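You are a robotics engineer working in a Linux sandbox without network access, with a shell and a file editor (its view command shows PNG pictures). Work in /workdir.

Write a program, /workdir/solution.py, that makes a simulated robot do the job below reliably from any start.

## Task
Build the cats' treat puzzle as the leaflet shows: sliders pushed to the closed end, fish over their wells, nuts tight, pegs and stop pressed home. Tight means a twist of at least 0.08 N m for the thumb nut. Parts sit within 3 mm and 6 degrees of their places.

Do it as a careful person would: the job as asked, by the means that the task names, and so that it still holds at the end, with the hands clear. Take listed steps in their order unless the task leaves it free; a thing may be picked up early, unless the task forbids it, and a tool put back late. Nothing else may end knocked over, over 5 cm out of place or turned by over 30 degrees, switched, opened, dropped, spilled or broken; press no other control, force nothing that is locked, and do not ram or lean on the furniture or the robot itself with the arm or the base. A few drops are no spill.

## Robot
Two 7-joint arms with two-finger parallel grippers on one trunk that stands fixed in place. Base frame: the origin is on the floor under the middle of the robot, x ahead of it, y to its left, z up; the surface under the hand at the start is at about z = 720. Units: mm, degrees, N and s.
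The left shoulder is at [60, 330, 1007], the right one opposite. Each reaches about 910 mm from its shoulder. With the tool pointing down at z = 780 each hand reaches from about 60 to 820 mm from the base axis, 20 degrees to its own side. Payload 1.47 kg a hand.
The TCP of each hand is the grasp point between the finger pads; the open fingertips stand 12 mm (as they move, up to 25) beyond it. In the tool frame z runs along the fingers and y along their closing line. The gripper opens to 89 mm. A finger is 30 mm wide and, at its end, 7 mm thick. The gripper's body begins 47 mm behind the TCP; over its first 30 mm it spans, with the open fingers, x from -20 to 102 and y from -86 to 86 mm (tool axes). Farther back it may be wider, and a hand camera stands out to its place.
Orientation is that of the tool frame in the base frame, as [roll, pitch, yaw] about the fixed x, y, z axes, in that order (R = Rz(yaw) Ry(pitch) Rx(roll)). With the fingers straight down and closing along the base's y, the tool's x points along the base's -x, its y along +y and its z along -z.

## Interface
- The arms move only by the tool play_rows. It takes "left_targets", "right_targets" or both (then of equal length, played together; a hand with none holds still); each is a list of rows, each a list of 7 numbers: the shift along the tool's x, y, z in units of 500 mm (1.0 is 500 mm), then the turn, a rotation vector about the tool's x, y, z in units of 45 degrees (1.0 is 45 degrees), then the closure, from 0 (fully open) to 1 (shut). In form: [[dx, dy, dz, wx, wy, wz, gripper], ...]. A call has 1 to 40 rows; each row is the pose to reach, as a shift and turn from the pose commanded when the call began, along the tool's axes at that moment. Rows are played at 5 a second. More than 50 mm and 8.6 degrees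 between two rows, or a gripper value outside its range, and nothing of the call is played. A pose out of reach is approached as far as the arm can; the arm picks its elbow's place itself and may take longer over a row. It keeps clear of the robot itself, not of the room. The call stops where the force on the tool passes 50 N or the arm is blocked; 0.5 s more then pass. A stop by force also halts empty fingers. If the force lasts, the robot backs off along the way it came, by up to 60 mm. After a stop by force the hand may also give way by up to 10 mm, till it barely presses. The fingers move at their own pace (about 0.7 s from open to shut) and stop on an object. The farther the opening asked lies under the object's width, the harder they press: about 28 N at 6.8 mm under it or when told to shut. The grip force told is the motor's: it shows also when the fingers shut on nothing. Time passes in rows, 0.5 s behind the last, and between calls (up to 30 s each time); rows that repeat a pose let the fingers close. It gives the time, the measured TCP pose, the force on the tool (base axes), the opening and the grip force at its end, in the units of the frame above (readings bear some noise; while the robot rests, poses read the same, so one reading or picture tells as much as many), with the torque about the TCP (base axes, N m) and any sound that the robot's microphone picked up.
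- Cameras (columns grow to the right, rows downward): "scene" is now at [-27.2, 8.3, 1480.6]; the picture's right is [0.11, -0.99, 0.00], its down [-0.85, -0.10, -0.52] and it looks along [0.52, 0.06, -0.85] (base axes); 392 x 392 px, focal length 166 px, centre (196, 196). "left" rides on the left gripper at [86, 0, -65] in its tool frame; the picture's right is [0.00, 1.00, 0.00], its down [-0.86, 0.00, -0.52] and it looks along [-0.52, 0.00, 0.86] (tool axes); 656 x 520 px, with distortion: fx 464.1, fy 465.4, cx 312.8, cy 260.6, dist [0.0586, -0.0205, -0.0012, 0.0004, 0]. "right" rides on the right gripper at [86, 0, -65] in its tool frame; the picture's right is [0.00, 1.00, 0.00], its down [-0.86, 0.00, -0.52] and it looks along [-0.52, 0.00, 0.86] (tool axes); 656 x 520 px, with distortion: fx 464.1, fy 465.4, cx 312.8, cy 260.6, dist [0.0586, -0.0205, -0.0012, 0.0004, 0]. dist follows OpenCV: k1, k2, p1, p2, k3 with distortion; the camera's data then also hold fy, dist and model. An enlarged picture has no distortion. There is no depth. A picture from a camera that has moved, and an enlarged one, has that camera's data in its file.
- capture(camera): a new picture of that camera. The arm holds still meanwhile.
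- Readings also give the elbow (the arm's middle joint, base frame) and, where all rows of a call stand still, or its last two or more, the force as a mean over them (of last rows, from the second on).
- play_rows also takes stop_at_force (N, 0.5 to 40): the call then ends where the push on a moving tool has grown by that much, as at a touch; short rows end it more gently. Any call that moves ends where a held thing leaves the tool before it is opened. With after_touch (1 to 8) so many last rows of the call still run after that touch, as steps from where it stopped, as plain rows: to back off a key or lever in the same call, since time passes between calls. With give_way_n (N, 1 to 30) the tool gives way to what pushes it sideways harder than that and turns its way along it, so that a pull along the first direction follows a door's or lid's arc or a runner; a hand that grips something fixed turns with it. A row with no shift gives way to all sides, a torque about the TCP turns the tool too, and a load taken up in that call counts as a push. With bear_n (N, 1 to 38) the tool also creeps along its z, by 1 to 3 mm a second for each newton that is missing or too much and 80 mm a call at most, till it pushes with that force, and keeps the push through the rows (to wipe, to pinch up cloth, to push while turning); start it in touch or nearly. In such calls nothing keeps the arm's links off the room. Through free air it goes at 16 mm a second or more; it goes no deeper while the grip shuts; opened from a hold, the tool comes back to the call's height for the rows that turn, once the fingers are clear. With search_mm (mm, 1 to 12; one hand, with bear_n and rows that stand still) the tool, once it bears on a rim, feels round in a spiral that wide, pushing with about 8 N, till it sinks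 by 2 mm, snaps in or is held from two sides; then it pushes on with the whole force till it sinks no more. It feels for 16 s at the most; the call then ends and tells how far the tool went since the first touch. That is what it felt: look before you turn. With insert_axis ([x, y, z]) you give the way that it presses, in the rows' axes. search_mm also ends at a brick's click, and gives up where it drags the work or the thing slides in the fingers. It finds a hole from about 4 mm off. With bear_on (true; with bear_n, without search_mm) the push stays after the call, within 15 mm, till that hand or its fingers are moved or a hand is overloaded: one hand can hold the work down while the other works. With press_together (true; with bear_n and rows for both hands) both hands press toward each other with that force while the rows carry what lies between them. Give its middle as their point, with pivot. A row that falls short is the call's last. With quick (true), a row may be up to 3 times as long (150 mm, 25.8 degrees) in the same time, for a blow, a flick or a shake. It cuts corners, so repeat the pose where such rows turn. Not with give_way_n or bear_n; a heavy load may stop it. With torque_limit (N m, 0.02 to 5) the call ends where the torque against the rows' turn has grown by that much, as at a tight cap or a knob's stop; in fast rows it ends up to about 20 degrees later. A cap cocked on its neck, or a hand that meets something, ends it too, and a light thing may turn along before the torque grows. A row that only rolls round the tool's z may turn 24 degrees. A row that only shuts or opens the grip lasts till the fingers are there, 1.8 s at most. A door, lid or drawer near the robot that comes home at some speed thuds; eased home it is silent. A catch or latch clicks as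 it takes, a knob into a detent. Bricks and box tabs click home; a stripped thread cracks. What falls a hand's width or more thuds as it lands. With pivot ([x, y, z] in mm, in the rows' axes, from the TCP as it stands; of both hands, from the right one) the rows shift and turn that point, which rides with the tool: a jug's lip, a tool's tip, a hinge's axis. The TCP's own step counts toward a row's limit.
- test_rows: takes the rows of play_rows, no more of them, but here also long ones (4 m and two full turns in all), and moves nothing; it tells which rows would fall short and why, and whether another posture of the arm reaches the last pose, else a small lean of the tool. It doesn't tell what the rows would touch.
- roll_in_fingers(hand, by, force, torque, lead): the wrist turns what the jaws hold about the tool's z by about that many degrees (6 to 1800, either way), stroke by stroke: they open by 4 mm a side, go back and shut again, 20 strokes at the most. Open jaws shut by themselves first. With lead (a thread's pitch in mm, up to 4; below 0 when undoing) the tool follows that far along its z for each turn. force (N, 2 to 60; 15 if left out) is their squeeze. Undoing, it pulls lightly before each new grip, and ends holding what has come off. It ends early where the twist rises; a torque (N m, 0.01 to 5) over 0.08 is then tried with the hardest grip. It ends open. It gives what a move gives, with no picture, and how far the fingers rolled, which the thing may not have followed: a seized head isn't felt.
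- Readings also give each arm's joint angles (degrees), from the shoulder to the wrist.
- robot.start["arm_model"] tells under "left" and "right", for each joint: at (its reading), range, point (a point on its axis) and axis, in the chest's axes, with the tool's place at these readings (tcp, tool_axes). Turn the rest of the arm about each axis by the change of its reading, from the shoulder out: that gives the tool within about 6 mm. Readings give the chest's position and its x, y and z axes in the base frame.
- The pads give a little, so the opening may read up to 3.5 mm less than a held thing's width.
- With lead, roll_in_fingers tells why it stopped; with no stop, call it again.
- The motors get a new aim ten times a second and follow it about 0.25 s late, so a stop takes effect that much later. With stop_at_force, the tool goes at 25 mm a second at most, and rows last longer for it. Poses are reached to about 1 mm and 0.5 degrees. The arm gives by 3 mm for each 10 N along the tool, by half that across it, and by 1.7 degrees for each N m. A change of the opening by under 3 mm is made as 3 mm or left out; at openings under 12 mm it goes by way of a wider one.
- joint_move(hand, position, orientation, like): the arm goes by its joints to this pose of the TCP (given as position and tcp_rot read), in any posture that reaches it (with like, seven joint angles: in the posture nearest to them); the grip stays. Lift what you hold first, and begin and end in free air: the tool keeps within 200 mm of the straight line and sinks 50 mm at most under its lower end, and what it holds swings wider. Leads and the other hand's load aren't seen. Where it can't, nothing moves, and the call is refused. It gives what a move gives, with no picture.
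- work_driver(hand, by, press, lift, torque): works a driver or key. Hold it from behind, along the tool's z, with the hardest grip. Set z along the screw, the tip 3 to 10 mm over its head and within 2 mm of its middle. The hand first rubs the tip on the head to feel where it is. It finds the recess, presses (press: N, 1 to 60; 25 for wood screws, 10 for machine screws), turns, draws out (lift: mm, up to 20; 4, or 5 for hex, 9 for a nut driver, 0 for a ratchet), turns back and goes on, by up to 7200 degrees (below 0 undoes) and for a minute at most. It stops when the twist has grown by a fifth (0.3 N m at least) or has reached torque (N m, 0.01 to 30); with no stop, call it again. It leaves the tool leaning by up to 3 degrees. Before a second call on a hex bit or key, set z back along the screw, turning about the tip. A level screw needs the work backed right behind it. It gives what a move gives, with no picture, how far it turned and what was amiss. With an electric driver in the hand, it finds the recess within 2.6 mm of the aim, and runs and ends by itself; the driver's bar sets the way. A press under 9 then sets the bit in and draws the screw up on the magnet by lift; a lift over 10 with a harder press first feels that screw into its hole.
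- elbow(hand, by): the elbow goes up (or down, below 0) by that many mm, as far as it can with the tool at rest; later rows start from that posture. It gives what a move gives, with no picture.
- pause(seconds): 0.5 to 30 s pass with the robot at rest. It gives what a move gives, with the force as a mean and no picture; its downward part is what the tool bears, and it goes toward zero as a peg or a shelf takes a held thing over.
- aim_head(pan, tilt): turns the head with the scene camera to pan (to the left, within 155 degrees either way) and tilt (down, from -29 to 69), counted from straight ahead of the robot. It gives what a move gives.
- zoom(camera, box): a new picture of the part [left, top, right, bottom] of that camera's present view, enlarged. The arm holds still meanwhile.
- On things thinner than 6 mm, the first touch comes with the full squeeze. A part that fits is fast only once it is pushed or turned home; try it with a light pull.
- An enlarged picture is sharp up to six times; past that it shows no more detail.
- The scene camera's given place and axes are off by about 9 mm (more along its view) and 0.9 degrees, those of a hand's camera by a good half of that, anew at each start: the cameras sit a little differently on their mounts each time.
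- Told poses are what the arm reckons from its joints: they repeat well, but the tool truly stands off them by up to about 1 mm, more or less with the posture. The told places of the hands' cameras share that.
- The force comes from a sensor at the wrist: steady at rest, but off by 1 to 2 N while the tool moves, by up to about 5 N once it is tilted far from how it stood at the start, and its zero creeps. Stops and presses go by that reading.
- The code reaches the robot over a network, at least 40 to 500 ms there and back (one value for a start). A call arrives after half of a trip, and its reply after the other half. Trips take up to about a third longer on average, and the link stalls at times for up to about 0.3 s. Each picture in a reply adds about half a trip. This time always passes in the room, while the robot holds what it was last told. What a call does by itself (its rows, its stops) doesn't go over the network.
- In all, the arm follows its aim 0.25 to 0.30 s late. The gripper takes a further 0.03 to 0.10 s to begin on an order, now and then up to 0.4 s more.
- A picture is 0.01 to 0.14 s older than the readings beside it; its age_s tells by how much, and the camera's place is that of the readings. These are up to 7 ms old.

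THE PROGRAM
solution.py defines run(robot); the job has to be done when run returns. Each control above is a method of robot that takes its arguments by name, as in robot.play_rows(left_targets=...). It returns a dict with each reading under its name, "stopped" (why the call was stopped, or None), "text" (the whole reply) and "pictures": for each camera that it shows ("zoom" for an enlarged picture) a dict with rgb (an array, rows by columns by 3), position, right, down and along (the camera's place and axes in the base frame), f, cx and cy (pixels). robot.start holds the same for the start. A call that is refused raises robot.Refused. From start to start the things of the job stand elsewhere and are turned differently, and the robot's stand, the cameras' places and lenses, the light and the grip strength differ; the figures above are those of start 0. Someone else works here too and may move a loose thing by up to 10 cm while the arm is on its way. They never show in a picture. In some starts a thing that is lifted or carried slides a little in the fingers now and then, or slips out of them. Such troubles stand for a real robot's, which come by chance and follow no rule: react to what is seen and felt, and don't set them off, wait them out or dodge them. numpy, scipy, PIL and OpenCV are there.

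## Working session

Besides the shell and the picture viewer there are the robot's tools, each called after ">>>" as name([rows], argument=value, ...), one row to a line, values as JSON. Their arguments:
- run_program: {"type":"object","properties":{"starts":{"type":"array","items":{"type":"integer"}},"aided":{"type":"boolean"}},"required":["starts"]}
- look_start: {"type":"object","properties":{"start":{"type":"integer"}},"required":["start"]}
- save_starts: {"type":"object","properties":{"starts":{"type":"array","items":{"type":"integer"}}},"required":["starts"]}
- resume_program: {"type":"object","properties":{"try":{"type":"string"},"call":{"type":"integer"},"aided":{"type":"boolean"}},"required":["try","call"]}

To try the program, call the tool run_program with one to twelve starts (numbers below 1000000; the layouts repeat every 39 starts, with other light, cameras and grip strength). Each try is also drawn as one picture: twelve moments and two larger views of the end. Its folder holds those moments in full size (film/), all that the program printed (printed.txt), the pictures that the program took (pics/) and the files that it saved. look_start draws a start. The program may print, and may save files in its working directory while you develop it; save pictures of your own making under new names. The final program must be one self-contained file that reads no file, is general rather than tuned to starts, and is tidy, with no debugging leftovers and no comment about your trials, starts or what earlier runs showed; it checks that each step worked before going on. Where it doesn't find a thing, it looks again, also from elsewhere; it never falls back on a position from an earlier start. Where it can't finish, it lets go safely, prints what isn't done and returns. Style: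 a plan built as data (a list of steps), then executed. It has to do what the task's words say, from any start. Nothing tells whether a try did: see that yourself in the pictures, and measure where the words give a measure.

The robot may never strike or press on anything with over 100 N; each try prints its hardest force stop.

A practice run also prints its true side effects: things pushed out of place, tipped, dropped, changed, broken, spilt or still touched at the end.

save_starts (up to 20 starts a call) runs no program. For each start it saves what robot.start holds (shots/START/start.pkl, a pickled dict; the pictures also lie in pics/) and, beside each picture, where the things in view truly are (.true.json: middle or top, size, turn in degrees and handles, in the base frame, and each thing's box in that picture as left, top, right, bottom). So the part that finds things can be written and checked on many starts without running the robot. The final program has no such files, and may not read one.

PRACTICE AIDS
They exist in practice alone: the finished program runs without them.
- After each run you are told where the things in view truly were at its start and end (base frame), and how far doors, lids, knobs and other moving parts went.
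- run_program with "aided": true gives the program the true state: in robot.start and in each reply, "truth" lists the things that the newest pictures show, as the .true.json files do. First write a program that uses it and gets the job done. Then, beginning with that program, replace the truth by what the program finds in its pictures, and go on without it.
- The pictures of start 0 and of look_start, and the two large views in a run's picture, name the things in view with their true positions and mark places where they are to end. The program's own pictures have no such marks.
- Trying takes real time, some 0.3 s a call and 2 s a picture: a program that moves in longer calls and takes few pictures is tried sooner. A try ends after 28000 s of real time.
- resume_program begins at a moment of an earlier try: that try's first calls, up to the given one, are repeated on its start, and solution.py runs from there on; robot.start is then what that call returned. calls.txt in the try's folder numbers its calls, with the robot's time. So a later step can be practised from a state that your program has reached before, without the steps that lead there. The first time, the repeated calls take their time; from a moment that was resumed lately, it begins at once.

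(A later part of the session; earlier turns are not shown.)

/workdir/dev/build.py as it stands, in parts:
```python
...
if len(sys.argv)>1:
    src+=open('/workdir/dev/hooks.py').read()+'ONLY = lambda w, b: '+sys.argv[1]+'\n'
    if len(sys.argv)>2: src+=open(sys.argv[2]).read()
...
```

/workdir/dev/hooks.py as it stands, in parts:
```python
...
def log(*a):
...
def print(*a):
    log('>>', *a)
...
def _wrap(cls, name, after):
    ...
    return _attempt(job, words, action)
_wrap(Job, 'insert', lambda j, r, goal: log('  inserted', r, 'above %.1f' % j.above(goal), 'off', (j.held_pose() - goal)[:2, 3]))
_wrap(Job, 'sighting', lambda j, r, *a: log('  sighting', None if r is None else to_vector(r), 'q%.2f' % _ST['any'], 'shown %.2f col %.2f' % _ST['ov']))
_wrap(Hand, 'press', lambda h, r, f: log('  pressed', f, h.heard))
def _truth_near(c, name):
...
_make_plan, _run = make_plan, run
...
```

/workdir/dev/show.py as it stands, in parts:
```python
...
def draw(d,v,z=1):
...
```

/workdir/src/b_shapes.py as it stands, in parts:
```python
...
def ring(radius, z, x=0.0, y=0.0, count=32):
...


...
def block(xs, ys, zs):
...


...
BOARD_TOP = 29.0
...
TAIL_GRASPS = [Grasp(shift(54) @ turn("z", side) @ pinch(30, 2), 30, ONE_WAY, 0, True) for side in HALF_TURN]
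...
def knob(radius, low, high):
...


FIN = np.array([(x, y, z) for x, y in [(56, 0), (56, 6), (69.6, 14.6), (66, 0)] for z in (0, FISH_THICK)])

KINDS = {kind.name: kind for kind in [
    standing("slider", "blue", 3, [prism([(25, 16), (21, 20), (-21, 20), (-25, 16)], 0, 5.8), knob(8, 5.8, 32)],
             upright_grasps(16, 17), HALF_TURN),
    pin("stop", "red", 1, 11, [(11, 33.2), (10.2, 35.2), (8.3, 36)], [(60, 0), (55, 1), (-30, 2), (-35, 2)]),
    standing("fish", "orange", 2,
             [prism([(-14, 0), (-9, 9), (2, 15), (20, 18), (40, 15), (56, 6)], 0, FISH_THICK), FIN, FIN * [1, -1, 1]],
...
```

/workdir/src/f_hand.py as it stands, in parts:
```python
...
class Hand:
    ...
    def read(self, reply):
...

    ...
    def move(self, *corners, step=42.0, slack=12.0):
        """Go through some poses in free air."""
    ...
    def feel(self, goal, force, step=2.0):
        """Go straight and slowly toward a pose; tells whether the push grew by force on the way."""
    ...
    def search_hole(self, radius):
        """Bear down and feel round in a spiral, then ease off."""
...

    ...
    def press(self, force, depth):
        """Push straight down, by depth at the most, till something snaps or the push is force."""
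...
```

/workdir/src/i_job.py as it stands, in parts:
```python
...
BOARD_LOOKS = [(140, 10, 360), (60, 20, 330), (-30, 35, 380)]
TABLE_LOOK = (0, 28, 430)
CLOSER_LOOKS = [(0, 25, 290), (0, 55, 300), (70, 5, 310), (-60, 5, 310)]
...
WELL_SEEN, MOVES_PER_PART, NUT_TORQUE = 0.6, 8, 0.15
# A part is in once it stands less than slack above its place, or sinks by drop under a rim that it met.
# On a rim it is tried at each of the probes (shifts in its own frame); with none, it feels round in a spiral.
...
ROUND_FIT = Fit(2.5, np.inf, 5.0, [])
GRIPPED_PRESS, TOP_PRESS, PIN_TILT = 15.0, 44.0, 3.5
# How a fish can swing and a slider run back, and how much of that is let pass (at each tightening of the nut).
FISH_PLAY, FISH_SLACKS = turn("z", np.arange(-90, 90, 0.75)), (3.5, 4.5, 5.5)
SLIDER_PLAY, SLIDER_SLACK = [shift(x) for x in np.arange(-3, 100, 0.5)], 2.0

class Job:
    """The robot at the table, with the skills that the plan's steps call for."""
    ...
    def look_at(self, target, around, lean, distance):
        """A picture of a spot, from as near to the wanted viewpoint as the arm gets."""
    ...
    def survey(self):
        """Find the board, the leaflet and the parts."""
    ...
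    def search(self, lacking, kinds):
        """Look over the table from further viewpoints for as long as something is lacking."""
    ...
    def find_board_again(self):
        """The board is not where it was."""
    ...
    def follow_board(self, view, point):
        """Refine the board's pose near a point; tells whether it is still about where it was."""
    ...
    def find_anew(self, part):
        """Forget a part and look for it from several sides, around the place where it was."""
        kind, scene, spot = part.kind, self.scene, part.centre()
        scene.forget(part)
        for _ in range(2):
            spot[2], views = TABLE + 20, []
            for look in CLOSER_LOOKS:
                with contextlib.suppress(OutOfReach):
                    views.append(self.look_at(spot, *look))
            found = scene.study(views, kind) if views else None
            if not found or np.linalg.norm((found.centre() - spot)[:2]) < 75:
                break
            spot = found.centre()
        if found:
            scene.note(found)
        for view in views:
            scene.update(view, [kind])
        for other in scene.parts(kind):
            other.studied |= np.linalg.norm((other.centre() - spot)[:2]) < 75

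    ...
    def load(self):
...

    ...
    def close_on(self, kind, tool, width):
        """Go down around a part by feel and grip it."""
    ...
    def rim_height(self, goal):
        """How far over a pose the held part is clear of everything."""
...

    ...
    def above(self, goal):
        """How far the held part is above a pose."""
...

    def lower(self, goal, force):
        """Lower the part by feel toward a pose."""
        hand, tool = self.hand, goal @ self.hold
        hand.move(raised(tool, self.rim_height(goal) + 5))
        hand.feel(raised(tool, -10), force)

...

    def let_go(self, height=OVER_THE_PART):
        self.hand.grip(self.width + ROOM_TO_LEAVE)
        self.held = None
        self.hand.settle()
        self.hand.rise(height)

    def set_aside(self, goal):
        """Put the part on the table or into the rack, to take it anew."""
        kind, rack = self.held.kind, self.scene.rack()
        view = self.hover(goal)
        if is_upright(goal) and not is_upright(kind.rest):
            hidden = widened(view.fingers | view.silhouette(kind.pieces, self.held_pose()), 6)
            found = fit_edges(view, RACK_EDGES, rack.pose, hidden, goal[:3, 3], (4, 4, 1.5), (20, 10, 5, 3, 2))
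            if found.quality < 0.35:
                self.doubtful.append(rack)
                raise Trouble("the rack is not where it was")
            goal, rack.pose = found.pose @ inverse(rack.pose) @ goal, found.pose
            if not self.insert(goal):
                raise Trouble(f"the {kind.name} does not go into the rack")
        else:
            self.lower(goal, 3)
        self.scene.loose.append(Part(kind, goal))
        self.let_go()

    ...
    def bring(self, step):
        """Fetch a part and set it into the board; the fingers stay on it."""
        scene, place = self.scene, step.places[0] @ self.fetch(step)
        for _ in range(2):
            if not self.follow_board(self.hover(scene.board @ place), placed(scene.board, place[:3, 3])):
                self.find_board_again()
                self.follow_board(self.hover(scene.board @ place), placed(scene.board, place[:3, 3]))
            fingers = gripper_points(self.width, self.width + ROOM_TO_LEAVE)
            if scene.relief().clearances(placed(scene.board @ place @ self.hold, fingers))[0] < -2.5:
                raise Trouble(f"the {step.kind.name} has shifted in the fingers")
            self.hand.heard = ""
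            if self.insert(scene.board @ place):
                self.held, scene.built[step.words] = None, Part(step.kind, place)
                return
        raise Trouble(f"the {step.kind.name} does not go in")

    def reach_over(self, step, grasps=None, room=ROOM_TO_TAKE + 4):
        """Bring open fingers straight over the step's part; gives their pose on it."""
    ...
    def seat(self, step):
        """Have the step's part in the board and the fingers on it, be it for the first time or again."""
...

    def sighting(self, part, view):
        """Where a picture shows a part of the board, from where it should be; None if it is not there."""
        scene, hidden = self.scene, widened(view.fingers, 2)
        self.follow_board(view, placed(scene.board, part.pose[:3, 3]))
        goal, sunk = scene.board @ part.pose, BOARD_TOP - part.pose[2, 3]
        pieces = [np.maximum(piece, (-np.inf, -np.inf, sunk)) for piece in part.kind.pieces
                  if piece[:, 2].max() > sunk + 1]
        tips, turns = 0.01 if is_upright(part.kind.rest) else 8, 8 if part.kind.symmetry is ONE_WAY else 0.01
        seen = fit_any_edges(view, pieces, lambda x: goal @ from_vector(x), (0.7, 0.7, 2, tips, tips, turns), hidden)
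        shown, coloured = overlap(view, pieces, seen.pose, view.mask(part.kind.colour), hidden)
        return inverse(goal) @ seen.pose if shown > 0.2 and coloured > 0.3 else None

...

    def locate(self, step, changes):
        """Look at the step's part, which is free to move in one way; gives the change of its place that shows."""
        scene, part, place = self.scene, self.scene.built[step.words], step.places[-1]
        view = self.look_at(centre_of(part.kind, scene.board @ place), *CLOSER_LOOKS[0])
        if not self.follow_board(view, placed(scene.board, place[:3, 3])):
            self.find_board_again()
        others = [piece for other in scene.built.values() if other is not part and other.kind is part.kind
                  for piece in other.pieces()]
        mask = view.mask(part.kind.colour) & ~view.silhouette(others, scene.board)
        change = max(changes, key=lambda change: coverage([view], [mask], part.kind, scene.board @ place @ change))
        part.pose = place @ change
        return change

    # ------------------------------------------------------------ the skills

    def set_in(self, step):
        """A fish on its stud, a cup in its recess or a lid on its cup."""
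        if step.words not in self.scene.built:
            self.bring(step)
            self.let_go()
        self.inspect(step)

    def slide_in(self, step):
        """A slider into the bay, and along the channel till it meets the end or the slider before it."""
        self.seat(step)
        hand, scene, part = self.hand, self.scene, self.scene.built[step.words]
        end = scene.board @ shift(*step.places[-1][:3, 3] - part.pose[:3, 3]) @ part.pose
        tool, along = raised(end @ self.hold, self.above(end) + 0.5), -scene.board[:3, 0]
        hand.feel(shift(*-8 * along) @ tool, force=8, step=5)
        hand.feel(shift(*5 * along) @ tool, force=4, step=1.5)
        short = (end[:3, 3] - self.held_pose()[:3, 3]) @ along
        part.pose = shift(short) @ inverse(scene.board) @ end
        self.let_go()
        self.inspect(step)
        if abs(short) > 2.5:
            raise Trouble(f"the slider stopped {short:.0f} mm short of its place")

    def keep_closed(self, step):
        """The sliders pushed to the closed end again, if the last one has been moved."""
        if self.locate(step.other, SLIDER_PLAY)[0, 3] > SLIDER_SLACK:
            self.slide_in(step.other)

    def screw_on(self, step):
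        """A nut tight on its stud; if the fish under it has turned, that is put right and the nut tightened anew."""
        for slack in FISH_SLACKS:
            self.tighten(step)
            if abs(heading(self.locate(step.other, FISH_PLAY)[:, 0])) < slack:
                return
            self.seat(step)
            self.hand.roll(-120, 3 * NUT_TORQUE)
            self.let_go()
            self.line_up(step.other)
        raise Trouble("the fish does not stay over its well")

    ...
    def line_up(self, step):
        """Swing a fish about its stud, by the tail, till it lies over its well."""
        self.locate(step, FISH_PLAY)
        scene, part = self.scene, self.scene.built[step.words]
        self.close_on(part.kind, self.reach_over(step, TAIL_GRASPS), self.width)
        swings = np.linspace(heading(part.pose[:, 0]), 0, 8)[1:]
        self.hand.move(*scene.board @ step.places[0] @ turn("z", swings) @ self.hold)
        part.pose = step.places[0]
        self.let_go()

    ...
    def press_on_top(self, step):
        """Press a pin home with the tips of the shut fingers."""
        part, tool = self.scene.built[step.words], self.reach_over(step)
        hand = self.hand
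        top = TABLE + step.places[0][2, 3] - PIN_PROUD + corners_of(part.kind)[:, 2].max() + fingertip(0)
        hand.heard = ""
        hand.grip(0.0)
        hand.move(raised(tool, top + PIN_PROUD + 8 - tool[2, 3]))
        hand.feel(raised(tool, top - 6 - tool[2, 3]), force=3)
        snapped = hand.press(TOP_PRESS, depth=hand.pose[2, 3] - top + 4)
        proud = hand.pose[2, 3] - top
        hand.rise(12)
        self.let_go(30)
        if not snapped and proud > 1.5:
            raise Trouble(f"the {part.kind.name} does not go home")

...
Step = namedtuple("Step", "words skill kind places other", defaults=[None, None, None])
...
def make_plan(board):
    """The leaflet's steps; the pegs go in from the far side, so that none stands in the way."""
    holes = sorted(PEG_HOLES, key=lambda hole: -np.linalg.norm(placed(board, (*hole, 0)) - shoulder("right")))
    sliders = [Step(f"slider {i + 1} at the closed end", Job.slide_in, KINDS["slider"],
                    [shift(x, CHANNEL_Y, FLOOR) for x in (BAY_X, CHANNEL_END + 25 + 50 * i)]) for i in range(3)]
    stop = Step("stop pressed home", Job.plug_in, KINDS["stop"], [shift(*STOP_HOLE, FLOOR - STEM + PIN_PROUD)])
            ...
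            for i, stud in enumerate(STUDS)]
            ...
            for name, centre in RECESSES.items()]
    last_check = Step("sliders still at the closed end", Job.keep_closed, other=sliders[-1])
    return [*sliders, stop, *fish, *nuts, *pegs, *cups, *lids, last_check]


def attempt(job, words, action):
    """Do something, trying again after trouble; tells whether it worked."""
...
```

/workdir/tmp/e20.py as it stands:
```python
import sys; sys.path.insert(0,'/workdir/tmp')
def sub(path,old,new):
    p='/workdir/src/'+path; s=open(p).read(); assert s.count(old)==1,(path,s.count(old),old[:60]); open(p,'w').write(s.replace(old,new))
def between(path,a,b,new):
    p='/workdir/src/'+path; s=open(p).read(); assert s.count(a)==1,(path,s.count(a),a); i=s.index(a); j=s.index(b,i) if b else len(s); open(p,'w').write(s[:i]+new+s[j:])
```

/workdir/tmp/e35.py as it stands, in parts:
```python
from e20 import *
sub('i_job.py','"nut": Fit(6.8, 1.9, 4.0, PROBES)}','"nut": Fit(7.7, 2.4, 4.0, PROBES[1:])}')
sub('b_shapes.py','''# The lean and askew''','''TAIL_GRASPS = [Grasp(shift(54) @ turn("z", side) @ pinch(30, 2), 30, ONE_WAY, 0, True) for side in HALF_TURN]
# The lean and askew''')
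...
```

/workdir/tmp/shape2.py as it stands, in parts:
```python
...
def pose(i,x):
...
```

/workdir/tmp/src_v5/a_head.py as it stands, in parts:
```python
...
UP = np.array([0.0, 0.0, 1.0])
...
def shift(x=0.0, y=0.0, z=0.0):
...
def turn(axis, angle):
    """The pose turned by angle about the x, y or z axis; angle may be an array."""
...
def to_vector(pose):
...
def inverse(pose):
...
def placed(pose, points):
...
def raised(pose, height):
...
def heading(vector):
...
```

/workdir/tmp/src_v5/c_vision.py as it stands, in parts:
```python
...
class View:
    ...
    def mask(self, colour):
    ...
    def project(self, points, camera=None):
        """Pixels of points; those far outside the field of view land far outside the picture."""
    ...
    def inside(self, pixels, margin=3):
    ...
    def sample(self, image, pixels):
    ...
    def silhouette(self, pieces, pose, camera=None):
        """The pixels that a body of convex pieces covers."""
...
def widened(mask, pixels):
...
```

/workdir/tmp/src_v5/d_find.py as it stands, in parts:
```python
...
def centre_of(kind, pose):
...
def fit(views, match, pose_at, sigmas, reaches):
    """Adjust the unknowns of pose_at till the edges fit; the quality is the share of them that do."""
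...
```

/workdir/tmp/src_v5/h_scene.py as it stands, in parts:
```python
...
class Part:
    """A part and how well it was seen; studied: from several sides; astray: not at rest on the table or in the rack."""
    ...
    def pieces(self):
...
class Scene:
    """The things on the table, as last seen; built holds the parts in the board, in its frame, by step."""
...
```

```bash
cd /workdir; cp -r src tmp/src_v6; cat > tmp/e42.py <<'E'
from e20 import *
between('i_job.py','# A part is in once','GRIPPED_PRESS, TOP','''# A part is lowered in rows of step till the push is force, and then pressed with nudge so that a chamfer guides it.
# It is in once it stands less than slack above its place, or sinks by drop under a rim that it met.
# Each round begins with a look and goes on with probes (shifts in the part's frame), or else with a spiral search.
Fit = namedtuple("Fit", "step force nudge slack drop rounds")
RINGS = [ring(1.4, 0, count=6), ring(2.3, 0, count=12)[1::2], ring(2.7, 0, count=12)[::2]]
ON_THE_RIM, IN_THE_MIDDLE = (3.5, 0, 0), (0, 0, 0)
FITS = {"slider": Fit(2.0, 4.0, 0, 3.0, np.inf, [[(0, y, 0) for y in (0.8, -0.8, 1.6, -1.6)]] * 2),
        "stop": Fit(1.2, 3.0, 4.5, 1.8, 3.0, RINGS),
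        "fish": Fit(2.0, 4.0, 0, 2.5, np.inf, RINGS),
        "nut": Fit(2.0, 4.0, 4.5, 7.7, 2.4, [[IN_THE_MIDDLE, *probes] for probes in RINGS]),
        "peg": Fit(2.0, 7.0, 0, 2.4, 1.9, [[ON_THE_RIM, IN_THE_MIDDLE, *probes] for probes in RINGS])}
ROUND_FIT = Fit(2.0, 5.0, 0, 2.5, np.inf, [[], []])
RACK_FIT = Fit(2.0, 7.0, 0, 4.5, np.inf, [np.vstack(RINGS)])
''')
between('i_job.py','    def lower(self, goal, force):','    def let_go(','''    def approach(self, goal):
        """Bring the part to just over its place; gives the tool's pose for that place."""
        self.hand.move(raised(goal @ self.hold, self.rim_height(goal) + 5))
        return goal @ self.hold

    def insert(self, goal, fit, probes):
        """Lower the part into its place, feeling for the hole on a rim; tells whether it went in."""
        hand, heights = self.hand, []

        def sink(tool, force):
            hand.feel(raised(tool, -10), force, fit.step)
            if fit.nudge and self.above(goal) > fit.slack:
                hand.press(fit.nudge, depth=2.5)
            heights.append(self.above(goal))
            return heights[-1] <= max(fit.slack, max(heights) - fit.drop)

        def push_on():
            return sink(raised(hand.aim, 2 - max(0, self.above(goal))), 1.5 * fit.force)

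        if sink(self.approach(goal), fit.force):
            return True
        for probe in probes:
            tool = goal @ shift(*probe) @ self.hold
            hand.move(raised(hand.aim, 7), raised(tool, heights[-1] + 7))
            if sink(tool, fit.force):
                return True
        if len(probes):
            return False
        if push_on():
            return True
        hand.search_hole(4)
        return push_on()

''')
sub('i_job.py','if not self.insert(goal):','if not self.insert(goal, RACK_FIT, RACK_FIT.rounds[0]):')
sub('i_job.py','            self.lower(goal, 3)\n','            self.hand.feel(raised(self.approach(goal), -10), force=3)\n')
sub('i_job.py','''        for _ in range(2):
            if not self.follow_board(self.hover''','''        fit = FITS.get(step.kind.name, ROUND_FIT)
        for probes in fit.rounds:
            if not self.follow_board(self.hover''')
sub('i_job.py','if self.insert(scene.board @ place):','if self.insert(scene.board @ place, fit, probes):')
sub('i_job.py','if shown > 0.2 and coloured > 0.3 else None','if shown > 0.2 and seen.quality + coloured > 1.1 else None')
sub('i_job.py','if not snapped and proud > 1.5:','if not snapped and abs(proud) > 1.5:')
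between('i_job.py','        mask = view.mask(part.kind.colour) & ~view.silhouette(others','        part.pose = place @ change','''        votes = (view.mask(part.kind.colour) - 0.4) * ~(view.fingers | view.silhouette(others, scene.board))
        change = max(changes, key=lambda change: votes[view.silhouette(part.kind.pieces, scene.board @ place @ change)].sum())
''')
E
cd tmp; python e42.py; cd ..; python dev/build.py; python dev/undef.py; export OPENBLAS_NUM_THREADS=1; cat > tmp/t38.py <<'E'
from t36 import *
for run in ['016_start44','016_start46','017_start48','017_start52','017_start84']:
  for f in sorted(glob.glob(f'/workdir/runs/{run}/v*.pkl')):
    n=int(f[-8:-4]); d,v=load(run,n)
    if len(d['built'])<6 or d['held'] : continue
    j=Job.__new__(Job); j.scene=s=Scene(); s.board=d['board']; j.held=None; plan=make_plan(s.board)
    px=v.project(placed(s.board,[(5,-75,20),(-20,-75,45),(-45,-75,20)]))
    if not v.inside(px,25).all() or v.sample(widened(v.fingers,20).view('u1'),px).max()>0 or np.linalg.norm(v.pose[:3,3]-s.board[:3,3])<230: continue
    s.built={st.words:Part(KINDS[k],p) for st,(k,p) in zip(plan,d['built'])}; j.look_at=lambda *a:v; j.find_board_again=lambda:print('lost')
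    print(run,n,'dist %.0f'%np.linalg.norm(v.pose[:3,3]-placed(s.board,(-20,-75,20))),'slider',j.locate(plan[2],SLIDER_PLAY)[0,3],'fish',[round(float(heading(j.locate(plan[i],FISH_PLAY)[:,0])),2) for i in (4,5)])
E
cd tmp; python t38.py
```

```text
2103 lines
undefined {}
unused ['run', '_', '__init__']
016_start44 347 dist 334 slider -3.0 fish [-0.75, -0.75]
016_start44 469 dist 311 slider -3.0 fish [-0.75, -0.75]
016_start44 470 dist 311 slider -3.0 fish [0.75, -0.75]
016_start44 515 dist 254 slider -2.0 fish [-1.5, 0.0]
016_start44 516 dist 254 slider -2.5 fish [-0.75, 0.0]
016_start44 519 dist 432 slider -2.0 fish [0.0, 0.0]
016_start44 654 dist 293 slider -3.0 fish [-0.75, -0.75]
016_start46 317 dist 325 slider -2.0 fish [-0.75, -1.5]
016_start46 531 dist 278 slider -2.5 fish [-1.5, -0.75]
017_start48 243 dist 264 slider 0.0 fish [0.75, 0.75]
017_start48 314 dist 287 slider -3.0 fish [-12.0, -15.75]
017_start48 326 dist 297 slider -3.0 fish [-6.0, -9.0]
017_start48 353 dist 304 slider -2.5 fish [0.75, -0.75]
017_start52 334 dist 434 slider 1.0 fish [0.75, 1.5]
017_start52 337 dist 304 slider 1.0 fish [0.0, 1.5]
017_start52 340 dist 285 slider 1.5 fish [0.0, 1.5]
017_start52 343 dist 312 slider 1.5 fish [-0.75, 0.75]
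017_start52 346 dist 323 slider 1.5 fish [-0.75, 1.5]
017_start52 349 dist 280 slider 0.0 fish [3.0, 3.0]
017_start52 435 dist 276 slider -3.0 fish [-90.0, 9.75]
017_start52 448 dist 284 slider -3.0 fish [-90.0, -23.25]
017_start84 351 dist 524 slider -3.0 fish [-11.25, 13.5]
017_start84 398 dist 303 slider -2.5 fish [-1.5, -3.0]
017_start84 506 dist 296 slider -1.0 fish [-2.25, -2.25]
017_start84 507 dist 299 slider 0.0 fish [-3.0, -2.25]
017_start84 586 dist 324 slider 0.5 fish [-2.25, -3.0]
```

```bash
cd /workdir/tmp; export OPENBLAS_NUM_THREADS=1; cat > t39.py <<'E'
from t36 import *
ims=[]
for run,n in [('016_start44',347),('016_start44',469),('016_start46',317),('017_start48',353),('017_start52',343),('017_start84',507)]:
    d,v=load(run,n); im=draw(d,v); m=v.mask('blue'); im[m&~cv2.erode(m.view('u1'),np.ones((3,3))).view(bool)]=(255,255,0)
    c=v.project(placed(d['board'],(-20,-75,25))).astype(int); im=np.pad(im,((110,110),(110,110),(0,0)))
    c=np.clip(c,0,[655,519]); ims.append(cv2.resize(im[c[1]:c[1]+220,c[0]:c[0]+220],None,fx=2,fy=2,interpolation=cv2.INTER_CUBIC))
cv2.imwrite('/workdir/tmp/sl.png',np.vstack([np.hstack(ims[:3]),np.hstack(ims[3:])])[...,::-1])
E
python t39.py
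```

```text
(no output)
```

View /workdir/tmp/sl.png

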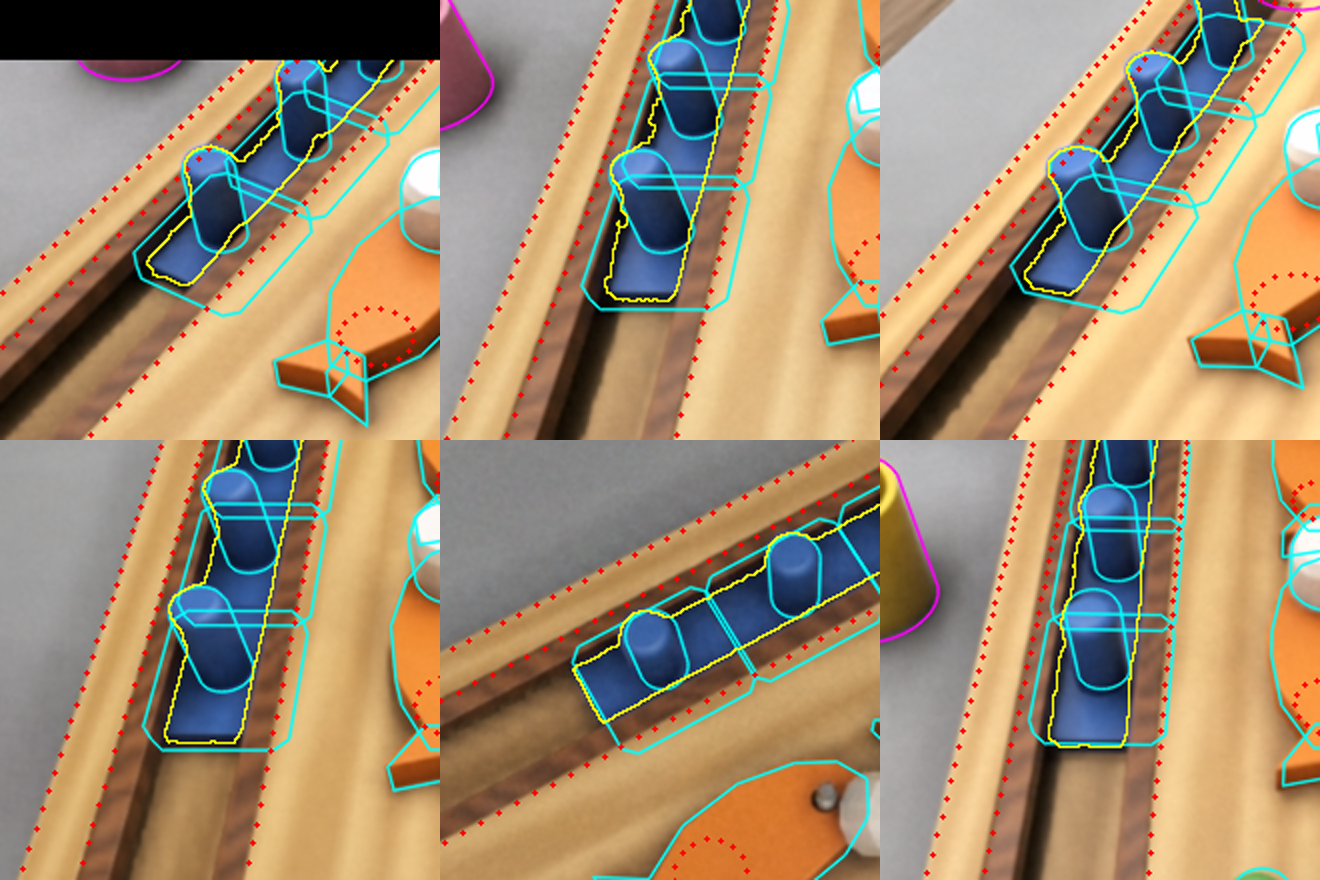

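```bash
cd /workdir/tmp; export OPENBLAS_NUM_THREADS=1; cat > e43.py <<'E'
from e20 import *
between('i_job.py','    def locate(self, step, changes):','    # ------------------------------------------------------------ the skills','''    def locate(self, step, pieces, changes):
        """Look at some pieces of the step's part, which is free to move in one way; gives the change that shows."""
        scene, part, place = self.scene, self.scene.built[step.words], step.places[-1]
        view = self.look_at(centre_of(part.kind, scene.board @ place), *CLOSER_LOOKS[0])
        if not self.follow_board(view, placed(scene.board, place[:3, 3])):
            self.find_board_again()
        alike = [piece for other in scene.built.values() if other is not part and other.kind is part.kind
                 for piece in other.pieces()]
        votes = (view.mask(part.kind.colour) - 0.5) * ~(view.fingers | view.silhouette(alike, scene.board))
        change = max(changes, key=lambda change: votes[view.silhouette(pieces, scene.board @ place @ change)].sum())
        part.pose = place @ change
        return change

    def swing_of(self, step):
        """How far a fish is turned off its well."""
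        return heading(self.locate(step, step.kind.pieces, FISH_PLAY)[:, 0])

''')
sub('i_job.py','self.locate(step.other, SLIDER_PLAY)','self.locate(step.other, [SLIDER_FACE], SLIDER_PLAY)')
sub('i_job.py','abs(heading(self.locate(step.other, FISH_PLAY)[:, 0]))','abs(self.swing_of(step.other))')
sub('i_job.py','''        self.locate(step, FISH_PLAY)
        scene, part = self.scene, self.scene.built[step.words]
''','''        scene, part, swing = self.scene, self.scene.built[step.words], self.swing_of(step)
''')
sub('i_job.py','np.linspace(heading(part.pose[:, 0]), 0, 8)[1:]','np.linspace(swing, 0, 8)[1:]')
sub('b_shapes.py','FIN = np.array(','''# What shows of a slider's foot between the channel's lips.
SLIDER_FACE = block((-25, 25), (-6, 6), (5.8,))
FIN = np.array(''')
E
python e43.py; sed -i 's/j.locate(plan\[2\],SLIDER_PLAY)/j.locate(plan[2],[SLIDER_FACE],SLIDER_PLAY)/; s/heading(j.locate(plan\[i\],FISH_PLAY)\[:,0\])/j.swing_of(plan[i])/' t38.py; python t38.py
```

```text
016_start44 347 dist 334 slider 0.5 fish [-0.75, -0.75]
016_start44 469 dist 311 slider 3.0 fish [-0.75, -0.75]
016_start44 470 dist 311 slider 2.5 fish [0.0, -0.75]
016_start44 515 dist 254 slider 1.0 fish [-0.75, 0.0]
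016_start44 516 dist 254 slider 1.0 fish [-0.75, 0.0]
016_start44 519 dist 432 slider 0.5 fish [0.0, 0.0]
016_start44 654 dist 293 slider 2.0 fish [-0.75, -0.75]
016_start46 317 dist 325 slider 3.5 fish [-0.75, -1.5]
016_start46 531 dist 278 slider 2.5 fish [-1.5, -1.5]
017_start48 243 dist 264 slider 7.5 fish [0.75, 0.75]
017_start48 314 dist 287 slider 0.0 fish [-12.0, -15.75]
017_start48 326 dist 297 slider 0.0 fish [-6.0, -9.0]
017_start48 353 dist 304 slider 2.0 fish [0.75, -0.75]
017_start52 334 dist 434 slider 0.5 fish [0.75, 1.5]
017_start52 337 dist 304 slider 0.5 fish [0.0, 1.5]
017_start52 340 dist 285 slider 1.0 fish [0.0, 1.5]
017_start52 343 dist 312 slider 1.5 fish [-0.75, 0.75]
017_start52 346 dist 323 slider 0.5 fish [0.0, 1.5]
017_start52 349 dist 280 slider 1.5 fish [3.0, 3.0]
017_start52 435 dist 276 slider 2.0 fish [-90.0, 9.0]
017_start52 448 dist 284 slider 1.5 fish [-90.0, -23.25]
017_start84 351 dist 524 slider -2.5 fish [-11.25, 72.0]
017_start84 398 dist 303 slider 2.5 fish [-1.5, -3.0]
017_start84 506 dist 296 slider 5.0 fish [-2.25, -2.25]
017_start84 507 dist 299 slider 5.0 fish [-3.0, -2.25]
017_start84 586 dist 324 slider 0.5 fish [-2.25, -3.0]
```

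```bash
cd /workdir/tmp; export OPENBLAS_NUM_THREADS=1; cat > e44.py <<'E'
from e20 import *
sub('b_shapes.py','''# What shows of a slider's foot between the channel's lips.
SLIDER_FACE = block((-25, 25), (-6, 6), (5.8,))
''','''# What shows of a slider between the channel's lips.
SLIDER_IN_SIGHT = [block((-25, 25), (-6, 6), (5.8,)), knob(8, 5.8, 32)]
''')
sub('i_job.py','[SLIDER_FACE]','SLIDER_IN_SIGHT')
E
python e44.py; sed -i 's/\[SLIDER_FACE\]/SLIDER_IN_SIGHT/' t38.py; python t38.py | cut -c1-45
```

```text
016_start44 347 dist 334 slider 0.5 fish [-0.
016_start44 469 dist 311 slider 3.0 fish [-0.
016_start44 470 dist 311 slider 2.5 fish [0.0
016_start44 515 dist 254 slider 1.0 fish [-0.
016_start44 516 dist 254 slider 1.0 fish [-0.
016_start44 519 dist 432 slider -0.5 fish [0.
016_start44 654 dist 293 slider 2.0 fish [-0.
016_start46 317 dist 325 slider 1.0 fish [-0.
016_start46 531 dist 278 slider 3.0 fish [-1.
017_start48 243 dist 264 slider 0.0 fish [0.7
017_start48 314 dist 287 slider 0.0 fish [-12
017_start48 326 dist 297 slider 0.0 fish [-6.
017_start48 353 dist 304 slider 2.5 fish [0.7
017_start52 334 dist 434 slider 0.5 fish [0.7
017_start52 337 dist 304 slider 1.0 fish [0.0
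017_start52 340 dist 285 slider 1.0 fish [0.0
017_start52 343 dist 312 slider 1.5 fish [-0.
017_start52 346 dist 323 slider 1.0 fish [0.0
017_start52 349 dist 280 slider 1.5 fish [3.0
017_start52 435 dist 276 slider 2.5 fish [-90
017_start52 448 dist 284 slider 2.0 fish [-90
017_start84 351 dist 524 slider -2.5 fish [-1
017_start84 398 dist 303 slider 2.5 fish [-1.
017_start84 506 dist 296 slider 5.0 fish [-2.
017_start84 507 dist 299 slider 5.0 fish [-3.
017_start84 586 dist 324 slider 0.5 fish [-2.
```

```bash
cd /workdir/tmp; export OPENBLAS_NUM_THREADS=1; cat > e45.py <<'E'
from e20 import *
sub('i_job.py','np.arange(-3, 100, 0.5)], 2.0','np.arange(-3, 100, 0.5)], 2.5')
sub('i_job.py','''    def slide_in(self, step):''','''    def keep_on(self, step):
        """A lid still on its cup at the end, or else put on again."""
        self.look_at(placed(self.scene.board, BOARD_TOP * UP), *OVERVIEW)
        self.set_in(step.other)

    def slide_in(self, step):''')
sub('i_job.py','TABLE_LOOK = (0, 28, 430)','TABLE_LOOK, OVERVIEW = (0, 28, 430), (0, 25, 350)')
sub('i_job.py','''    last_check = Step("sliders still at the closed end", Job.keep_closed, other=sliders[-1])
    return [*sliders, stop, *fish, *nuts, *pegs, *cups, *lids, last_check]''','''    checks = [Step("sliders still at the closed end", Job.keep_closed, other=sliders[-1]),
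              *[Step(f"{lid.words} still", Job.keep_on, other=lid) for lid in lids]]
    return [*sliders, stop, *fish, *nuts, *pegs, *cups, *lids, *checks]''')
E
python e45.py; cd ..; python - <<'E'
s=open('dev/hooks.py').read()
s=s.replace("lambda j, r, goal: log('  inserted'","lambda j, r, goal, *a: log('  inserted'")
s=s.replace("_wrap(Hand, 'press',","_wrap(Job, 'locate', lambda j, r, step, *a: log('  located', step.words, to_vector(r)))\n_wrap(Hand, 'press',")
open('dev/hooks.py','w').write(s)
E
cat > tmp/x_new.py <<'E'
_OFF = [None]
_ins = Job.insert
def _insert(j, goal, fit, probes):
    if _OFF[0] is not None and fit is not RACK_FIT:
        goal = shift(*_OFF[0]) @ goal; log('  OFFSET', _OFF[0]); _OFF[0] = None
    return _ins(j, goal, fit, probes)
Job.insert = _insert
def _run(robot):
    job = Job(robot); job.survey(); scene = job.scene
    plan = _make_plan(scene.board)
    def S(k): return next(s for s in plan if s.words.startswith(k))
    def do(k, off=None):
        s = S(k); _OFF[0] = off; attempt(job, s.words, functools.partial(s.skill, job, s))
    def show(*names):
        job.look_at(placed(scene.board, BOARD_TOP * UP), *OVERVIEW)
        log('  TRUTH', [(x['name'], placed(inverse(scene.board), x['centre']).round(1).tolist(), x.get('tilt'), x.get('turn_deg', x.get('yaw'))) for x in _ST['truth'] or [] if any(n in x['name'] for n in names)], heading(scene.board[:, 0]))
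    i = int(np.argmin([np.linalg.norm(scene.board[:2, 3] - b) for b in BOARDS]))
    if i == 0:
        do('fish 1'); do('fish 2')
        s = S('fish 1'); part = scene.built[s.words]
        job.close_on(part.kind, job.reach_over(s, TAIL_GRASPS), job.width)
        job.hand.move(*scene.board @ s.places[0] @ turn('z', [3, 6, 9]) @ job.hold); job.let_go(); show('fish'); log(_ST['truth'][:3])
        do('nut 1', (1.3, 0.5)); show('fish', 'nut')
    if i == 1:
        for k, off in [('teal', (2, 0)), ('yellow', (0, 1.2)), ('pink', (-2, -2)), ('lid on the t', (1.6, 0)), ('lid on the y', (0, -2.2)), ('lid on the p', (-2.2, 2.2))]:
            do(k, off); show('cup')
        for s in plan[-3:]: do(s.words)
    if i == 2:
        for k in ('slider 1', 'slider 2', 'slider 3'): do(k)
        do('stop', (1.5, 1.0)); do('sliders still')
        s = S('slider 3'); job.seat(s); job.hand.move(shift(*14 * scene.board[:3, 0]) @ job.hand.aim); job.let_go(); show('slider', 'stop')
        do('sliders still'); show('slider', 'stop'); do('sliders still')
BOARDS = np.array([[572.0, 69.0], [520.0, 0.0], [506.0, 40.0]])
E
python dev/build.py True tmp/x_new.py; grep -h survey runs/015_start{4,12,23}/log.txt | cut -c1-60
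```

```text
2261 lines
 survey [572.5  68.6 720. ] 86.95649956818784 leaflet [754. 
 survey [519.2  -0.4 720. ] -90.00612269373667 leaflet [738.
 survey [505.4  39.3 720. ] -74.94319427968274 leaflet [766.
```

>>> run_program(starts=[4,12,23], aided=true)

```text
start 4: the program ran to its end; ended at 637 s after 273 calls; force stops 0; side effects: none; picture: runs/020_start4/film.png
truly, at the start (base frame, mm): puzzle board middle [572.0, 69.0, 744.0], turned 87.0 degrees; blue slider middle [349.0, -179.0, 736.0], turned -132.0 degrees; blue slider middle [424.0, -207.0, 736.0], turned -82.0 degrees; blue slider middle [508.0, -141.0, 736.0], turned -91.0 degrees; teal cup middle [361.0, -59.0, 747.0], turned 60.0 degrees; cup lid middle [339.0, 374.0, 733.0], turned -114.0 degrees; yellow cup middle [361.0, 285.0, 741.0], turned -46.0 degrees; cup lid middle [539.0, 281.0, 733.0], turned -93.0 degrees; pink cup middle [335.0, 104.0, 736.0], turned 158.0 degrees; cup lid middle [521.0, 353.0, 733.0], turned -70.0 degrees; orange fish middle [336.0, -276.0, 725.0], turned -64.0 degrees; orange fish middle [440.0, -294.0, 725.0], turned -73.0 degrees; green peg middle [610.0, -291.0, 728.0], turned 10.0 degrees; green peg middle [744.0, -330.0, 728.0], turned -40.0 degrees; green peg middle [791.0, -259.0, 728.0], turned 178.0 degrees; green peg middle [704.0, -243.0, 728.0], turned -172.0 degrees
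truly, at the end (base frame, mm): puzzle board middle [572.0, 69.0, 744.0], turned 87.0 degrees; blue slider middle [349.0, -179.0, 736.0], turned -132.0 degrees; blue slider middle [424.0, -207.0, 736.0], turned -82.0 degrees; blue slider middle [508.0, -141.0, 736.0], turned -91.0 degrees; teal cup middle [361.0, -59.0, 747.0], turned 60.0 degrees; cup lid middle [339.0, 374.0, 733.0], turned -114.0 degrees; yellow cup middle [361.0, 285.0, 741.0], turned -46.0 degrees; cup lid middle [539.0, 281.0, 733.0], turned -93.0 degrees; pink cup middle [335.0, 104.0, 736.0], turned 158.0 degrees; cup lid middle [521.0, 353.0, 733.0], turned -70.0 degrees; orange fish middle [577.0, 56.0, 754.0], turned 87.0 degrees; orange fish middle [571.0, -38.0, 754.0], turned 88.0 degrees; green peg middle [610.0, -291.0, 728.0], turned 10.0 degrees; green peg middle [704.0, -243.0, 728.0], turned -172.0 degrees; green peg middle [590.0, -223.0, 728.0], turned -136.0 degrees; red stop middle [651.0, -150.0, 731.0], turned -15.0 degrees
fish 2 over its well: the left hand did not arrive: stopped in row 3 (left hand): the held thing left the tool; the commanded pose is now the measured one
nut 1 tight: the nut is not in its place
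sim 637 real 2015

start 12: the program ran to its end; ended at 364 s after 207 calls; force stops 0; side effects: none; picture: runs/020_start12/film.png
truly, at the start (base frame, mm): puzzle board middle [520.0, 0.0, 744.0], turned -90.0 degrees; blue slider middle [346.0, -227.0, 736.0], turned -105.0 degrees; blue slider middle [439.0, -231.0, 736.0], turned -81.0 degrees; blue slider middle [508.0, -217.0, 736.0], turned 164.0 degrees; teal cup middle [593.0, 267.0, 747.0], turned 144.0 degrees; cup lid middle [462.0, 386.0, 733.0], turned -111.0 degrees; yellow cup middle [353.0, 19.0, 741.0], turned 170.0 degrees; cup lid middle [327.0, 306.0, 733.0], turned -82.0 degrees; pink cup middle [379.0, 222.0, 736.0], turned 27.0 degrees; cup lid middle [436.0, 307.0, 733.0], turned -75.0 degrees; orange fish middle [355.0, -122.0, 725.0], turned 121.0 degrees; orange fish middle [394.0, -303.0, 725.0], turned 9.0 degrees; green peg middle [501.0, -492.0, 728.0], turned 66.0 degrees; green peg middle [724.0, -458.0, 728.0], turned 139.0 degrees; green peg middle [642.0, -305.0, 728.0], turned 43.0 degrees; green peg middle [601.0, -205.0, 728.0], turned -168.0 degrees
truly, at the end (base frame, mm): puzzle board middle [520.0, 0.0, 744.0], turned -90.0 degrees; blue slider middle [346.0, -227.0, 736.0], turned -105.0 degrees; blue slider middle [439.0, -231.0, 736.0], turned -81.0 degrees; blue slider middle [508.0, -217.0, 736.0], turned 164.0 degrees; teal cup middle [591.0, 120.0, 762.0], turned 114.0 degrees; cup lid middle [591.0, 49.0, 784.0], turned -107.0 degrees; yellow cup middle [590.0, 50.0, 756.0], turned 179.0 degrees; cup lid middle [589.0, -20.0, 774.0], turned -136.0 degrees; pink cup middle [589.0, -20.0, 751.0], turned 14.0 degrees; cup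 lid middle [591.0, 120.0, 796.0], turned -60.0 degrees; orange fish middle [355.0, -122.0, 725.0], turned 121.0 degrees; orange fish middle [394.0, -303.0, 725.0], turned 9.0 degrees; green peg middle [601.0, -205.0, 728.0], turned -168.0 degrees; green peg middle [493.0, -289.0, 728.0], turned -93.0 degrees; green peg middle [637.0, -254.0, 728.0], turned 14.0 degrees; thumb nut middle [674.0, 128.0, 728.0], turned 84.0 degrees
sim 363 real 1009

start 23: the program ran to its end; ended at 474 s after 239 calls; force stops 0; side effects: none; picture: runs/020_start23/film.png
truly, at the start (base frame, mm): puzzle board middle [506.0, 40.0, 744.0], turned -75.0 degrees; blue slider middle [379.0, -216.0, 736.0], turned -88.0 degrees; blue slider middle [441.0, -254.0, 736.0], turned -91.0 degrees; blue slider middle [509.0, -196.0, 736.0], turned -81.0 degrees; teal cup middle [533.0, 363.0, 747.0], turned 87.0 degrees; cup lid middle [343.0, 298.0, 733.0], turned -78.0 degrees; yellow cup middle [315.0, 121.0, 741.0], turned 6.0 degrees; cup lid middle [464.0, 280.0, 733.0], turned -117.0 degrees; pink cup middle [385.0, 382.0, 736.0], turned 137.0 degrees; cup lid middle [597.0, 281.0, 733.0], turned 91.0 degrees; orange fish middle [359.0, -430.0, 725.0], turned -72.0 degrees; orange fish middle [476.0, -395.0, 725.0], turned -98.0 degrees; green peg middle [736.0, -480.0, 728.0], turned -73.0 degrees; green peg middle [696.0, -214.0, 728.0], turned 18.0 degrees; green peg middle [692.0, -294.0, 728.0], turned 50.0 degrees; green peg middle [557.0, -463.0, 728.0], turned -88.0 degrees
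truly, at the end (base frame, mm): puzzle board middle [506.0, 40.0, 744.0], turned -75.0 degrees; blue slider middle [416.0, 89.0, 751.0], turned -75.0 degrees; blue slider middle [429.0, 40.0, 751.0], turned -75.0 degrees; blue slider middle [403.0, 137.0, 751.0], turned -75.0 degrees; teal cup middle [533.0, 363.0, 747.0], turned 87.0 degrees; cup lid middle [343.0, 298.0, 733.0], turned -78.0 degrees; yellow cup middle [315.0, 121.0, 741.0], turned 6.0 degrees; cup lid middle [464.0, 280.0, 733.0], turned -117.0 degrees; pink cup middle [385.0, 382.0, 736.0], turned 137.0 degrees; cup lid middle [597.0, 281.0, 733.0], turned 91.0 degrees; orange fish middle [359.0, -430.0, 725.0], turned -72.0 degrees; orange fish middle [476.0, -395.0, 725.0], turned -98.0 degrees; green peg middle [736.0, -480.0, 728.0], turned -73.0 degrees; green peg middle [692.0, -294.0, 728.0], turned 50.0 degrees; green peg middle [557.0, -463.0, 728.0], turned -88.0 degrees; red stop middle [461.0, -83.0, 745.0], turned -166.0 degrees
sim 473 real 1212
```

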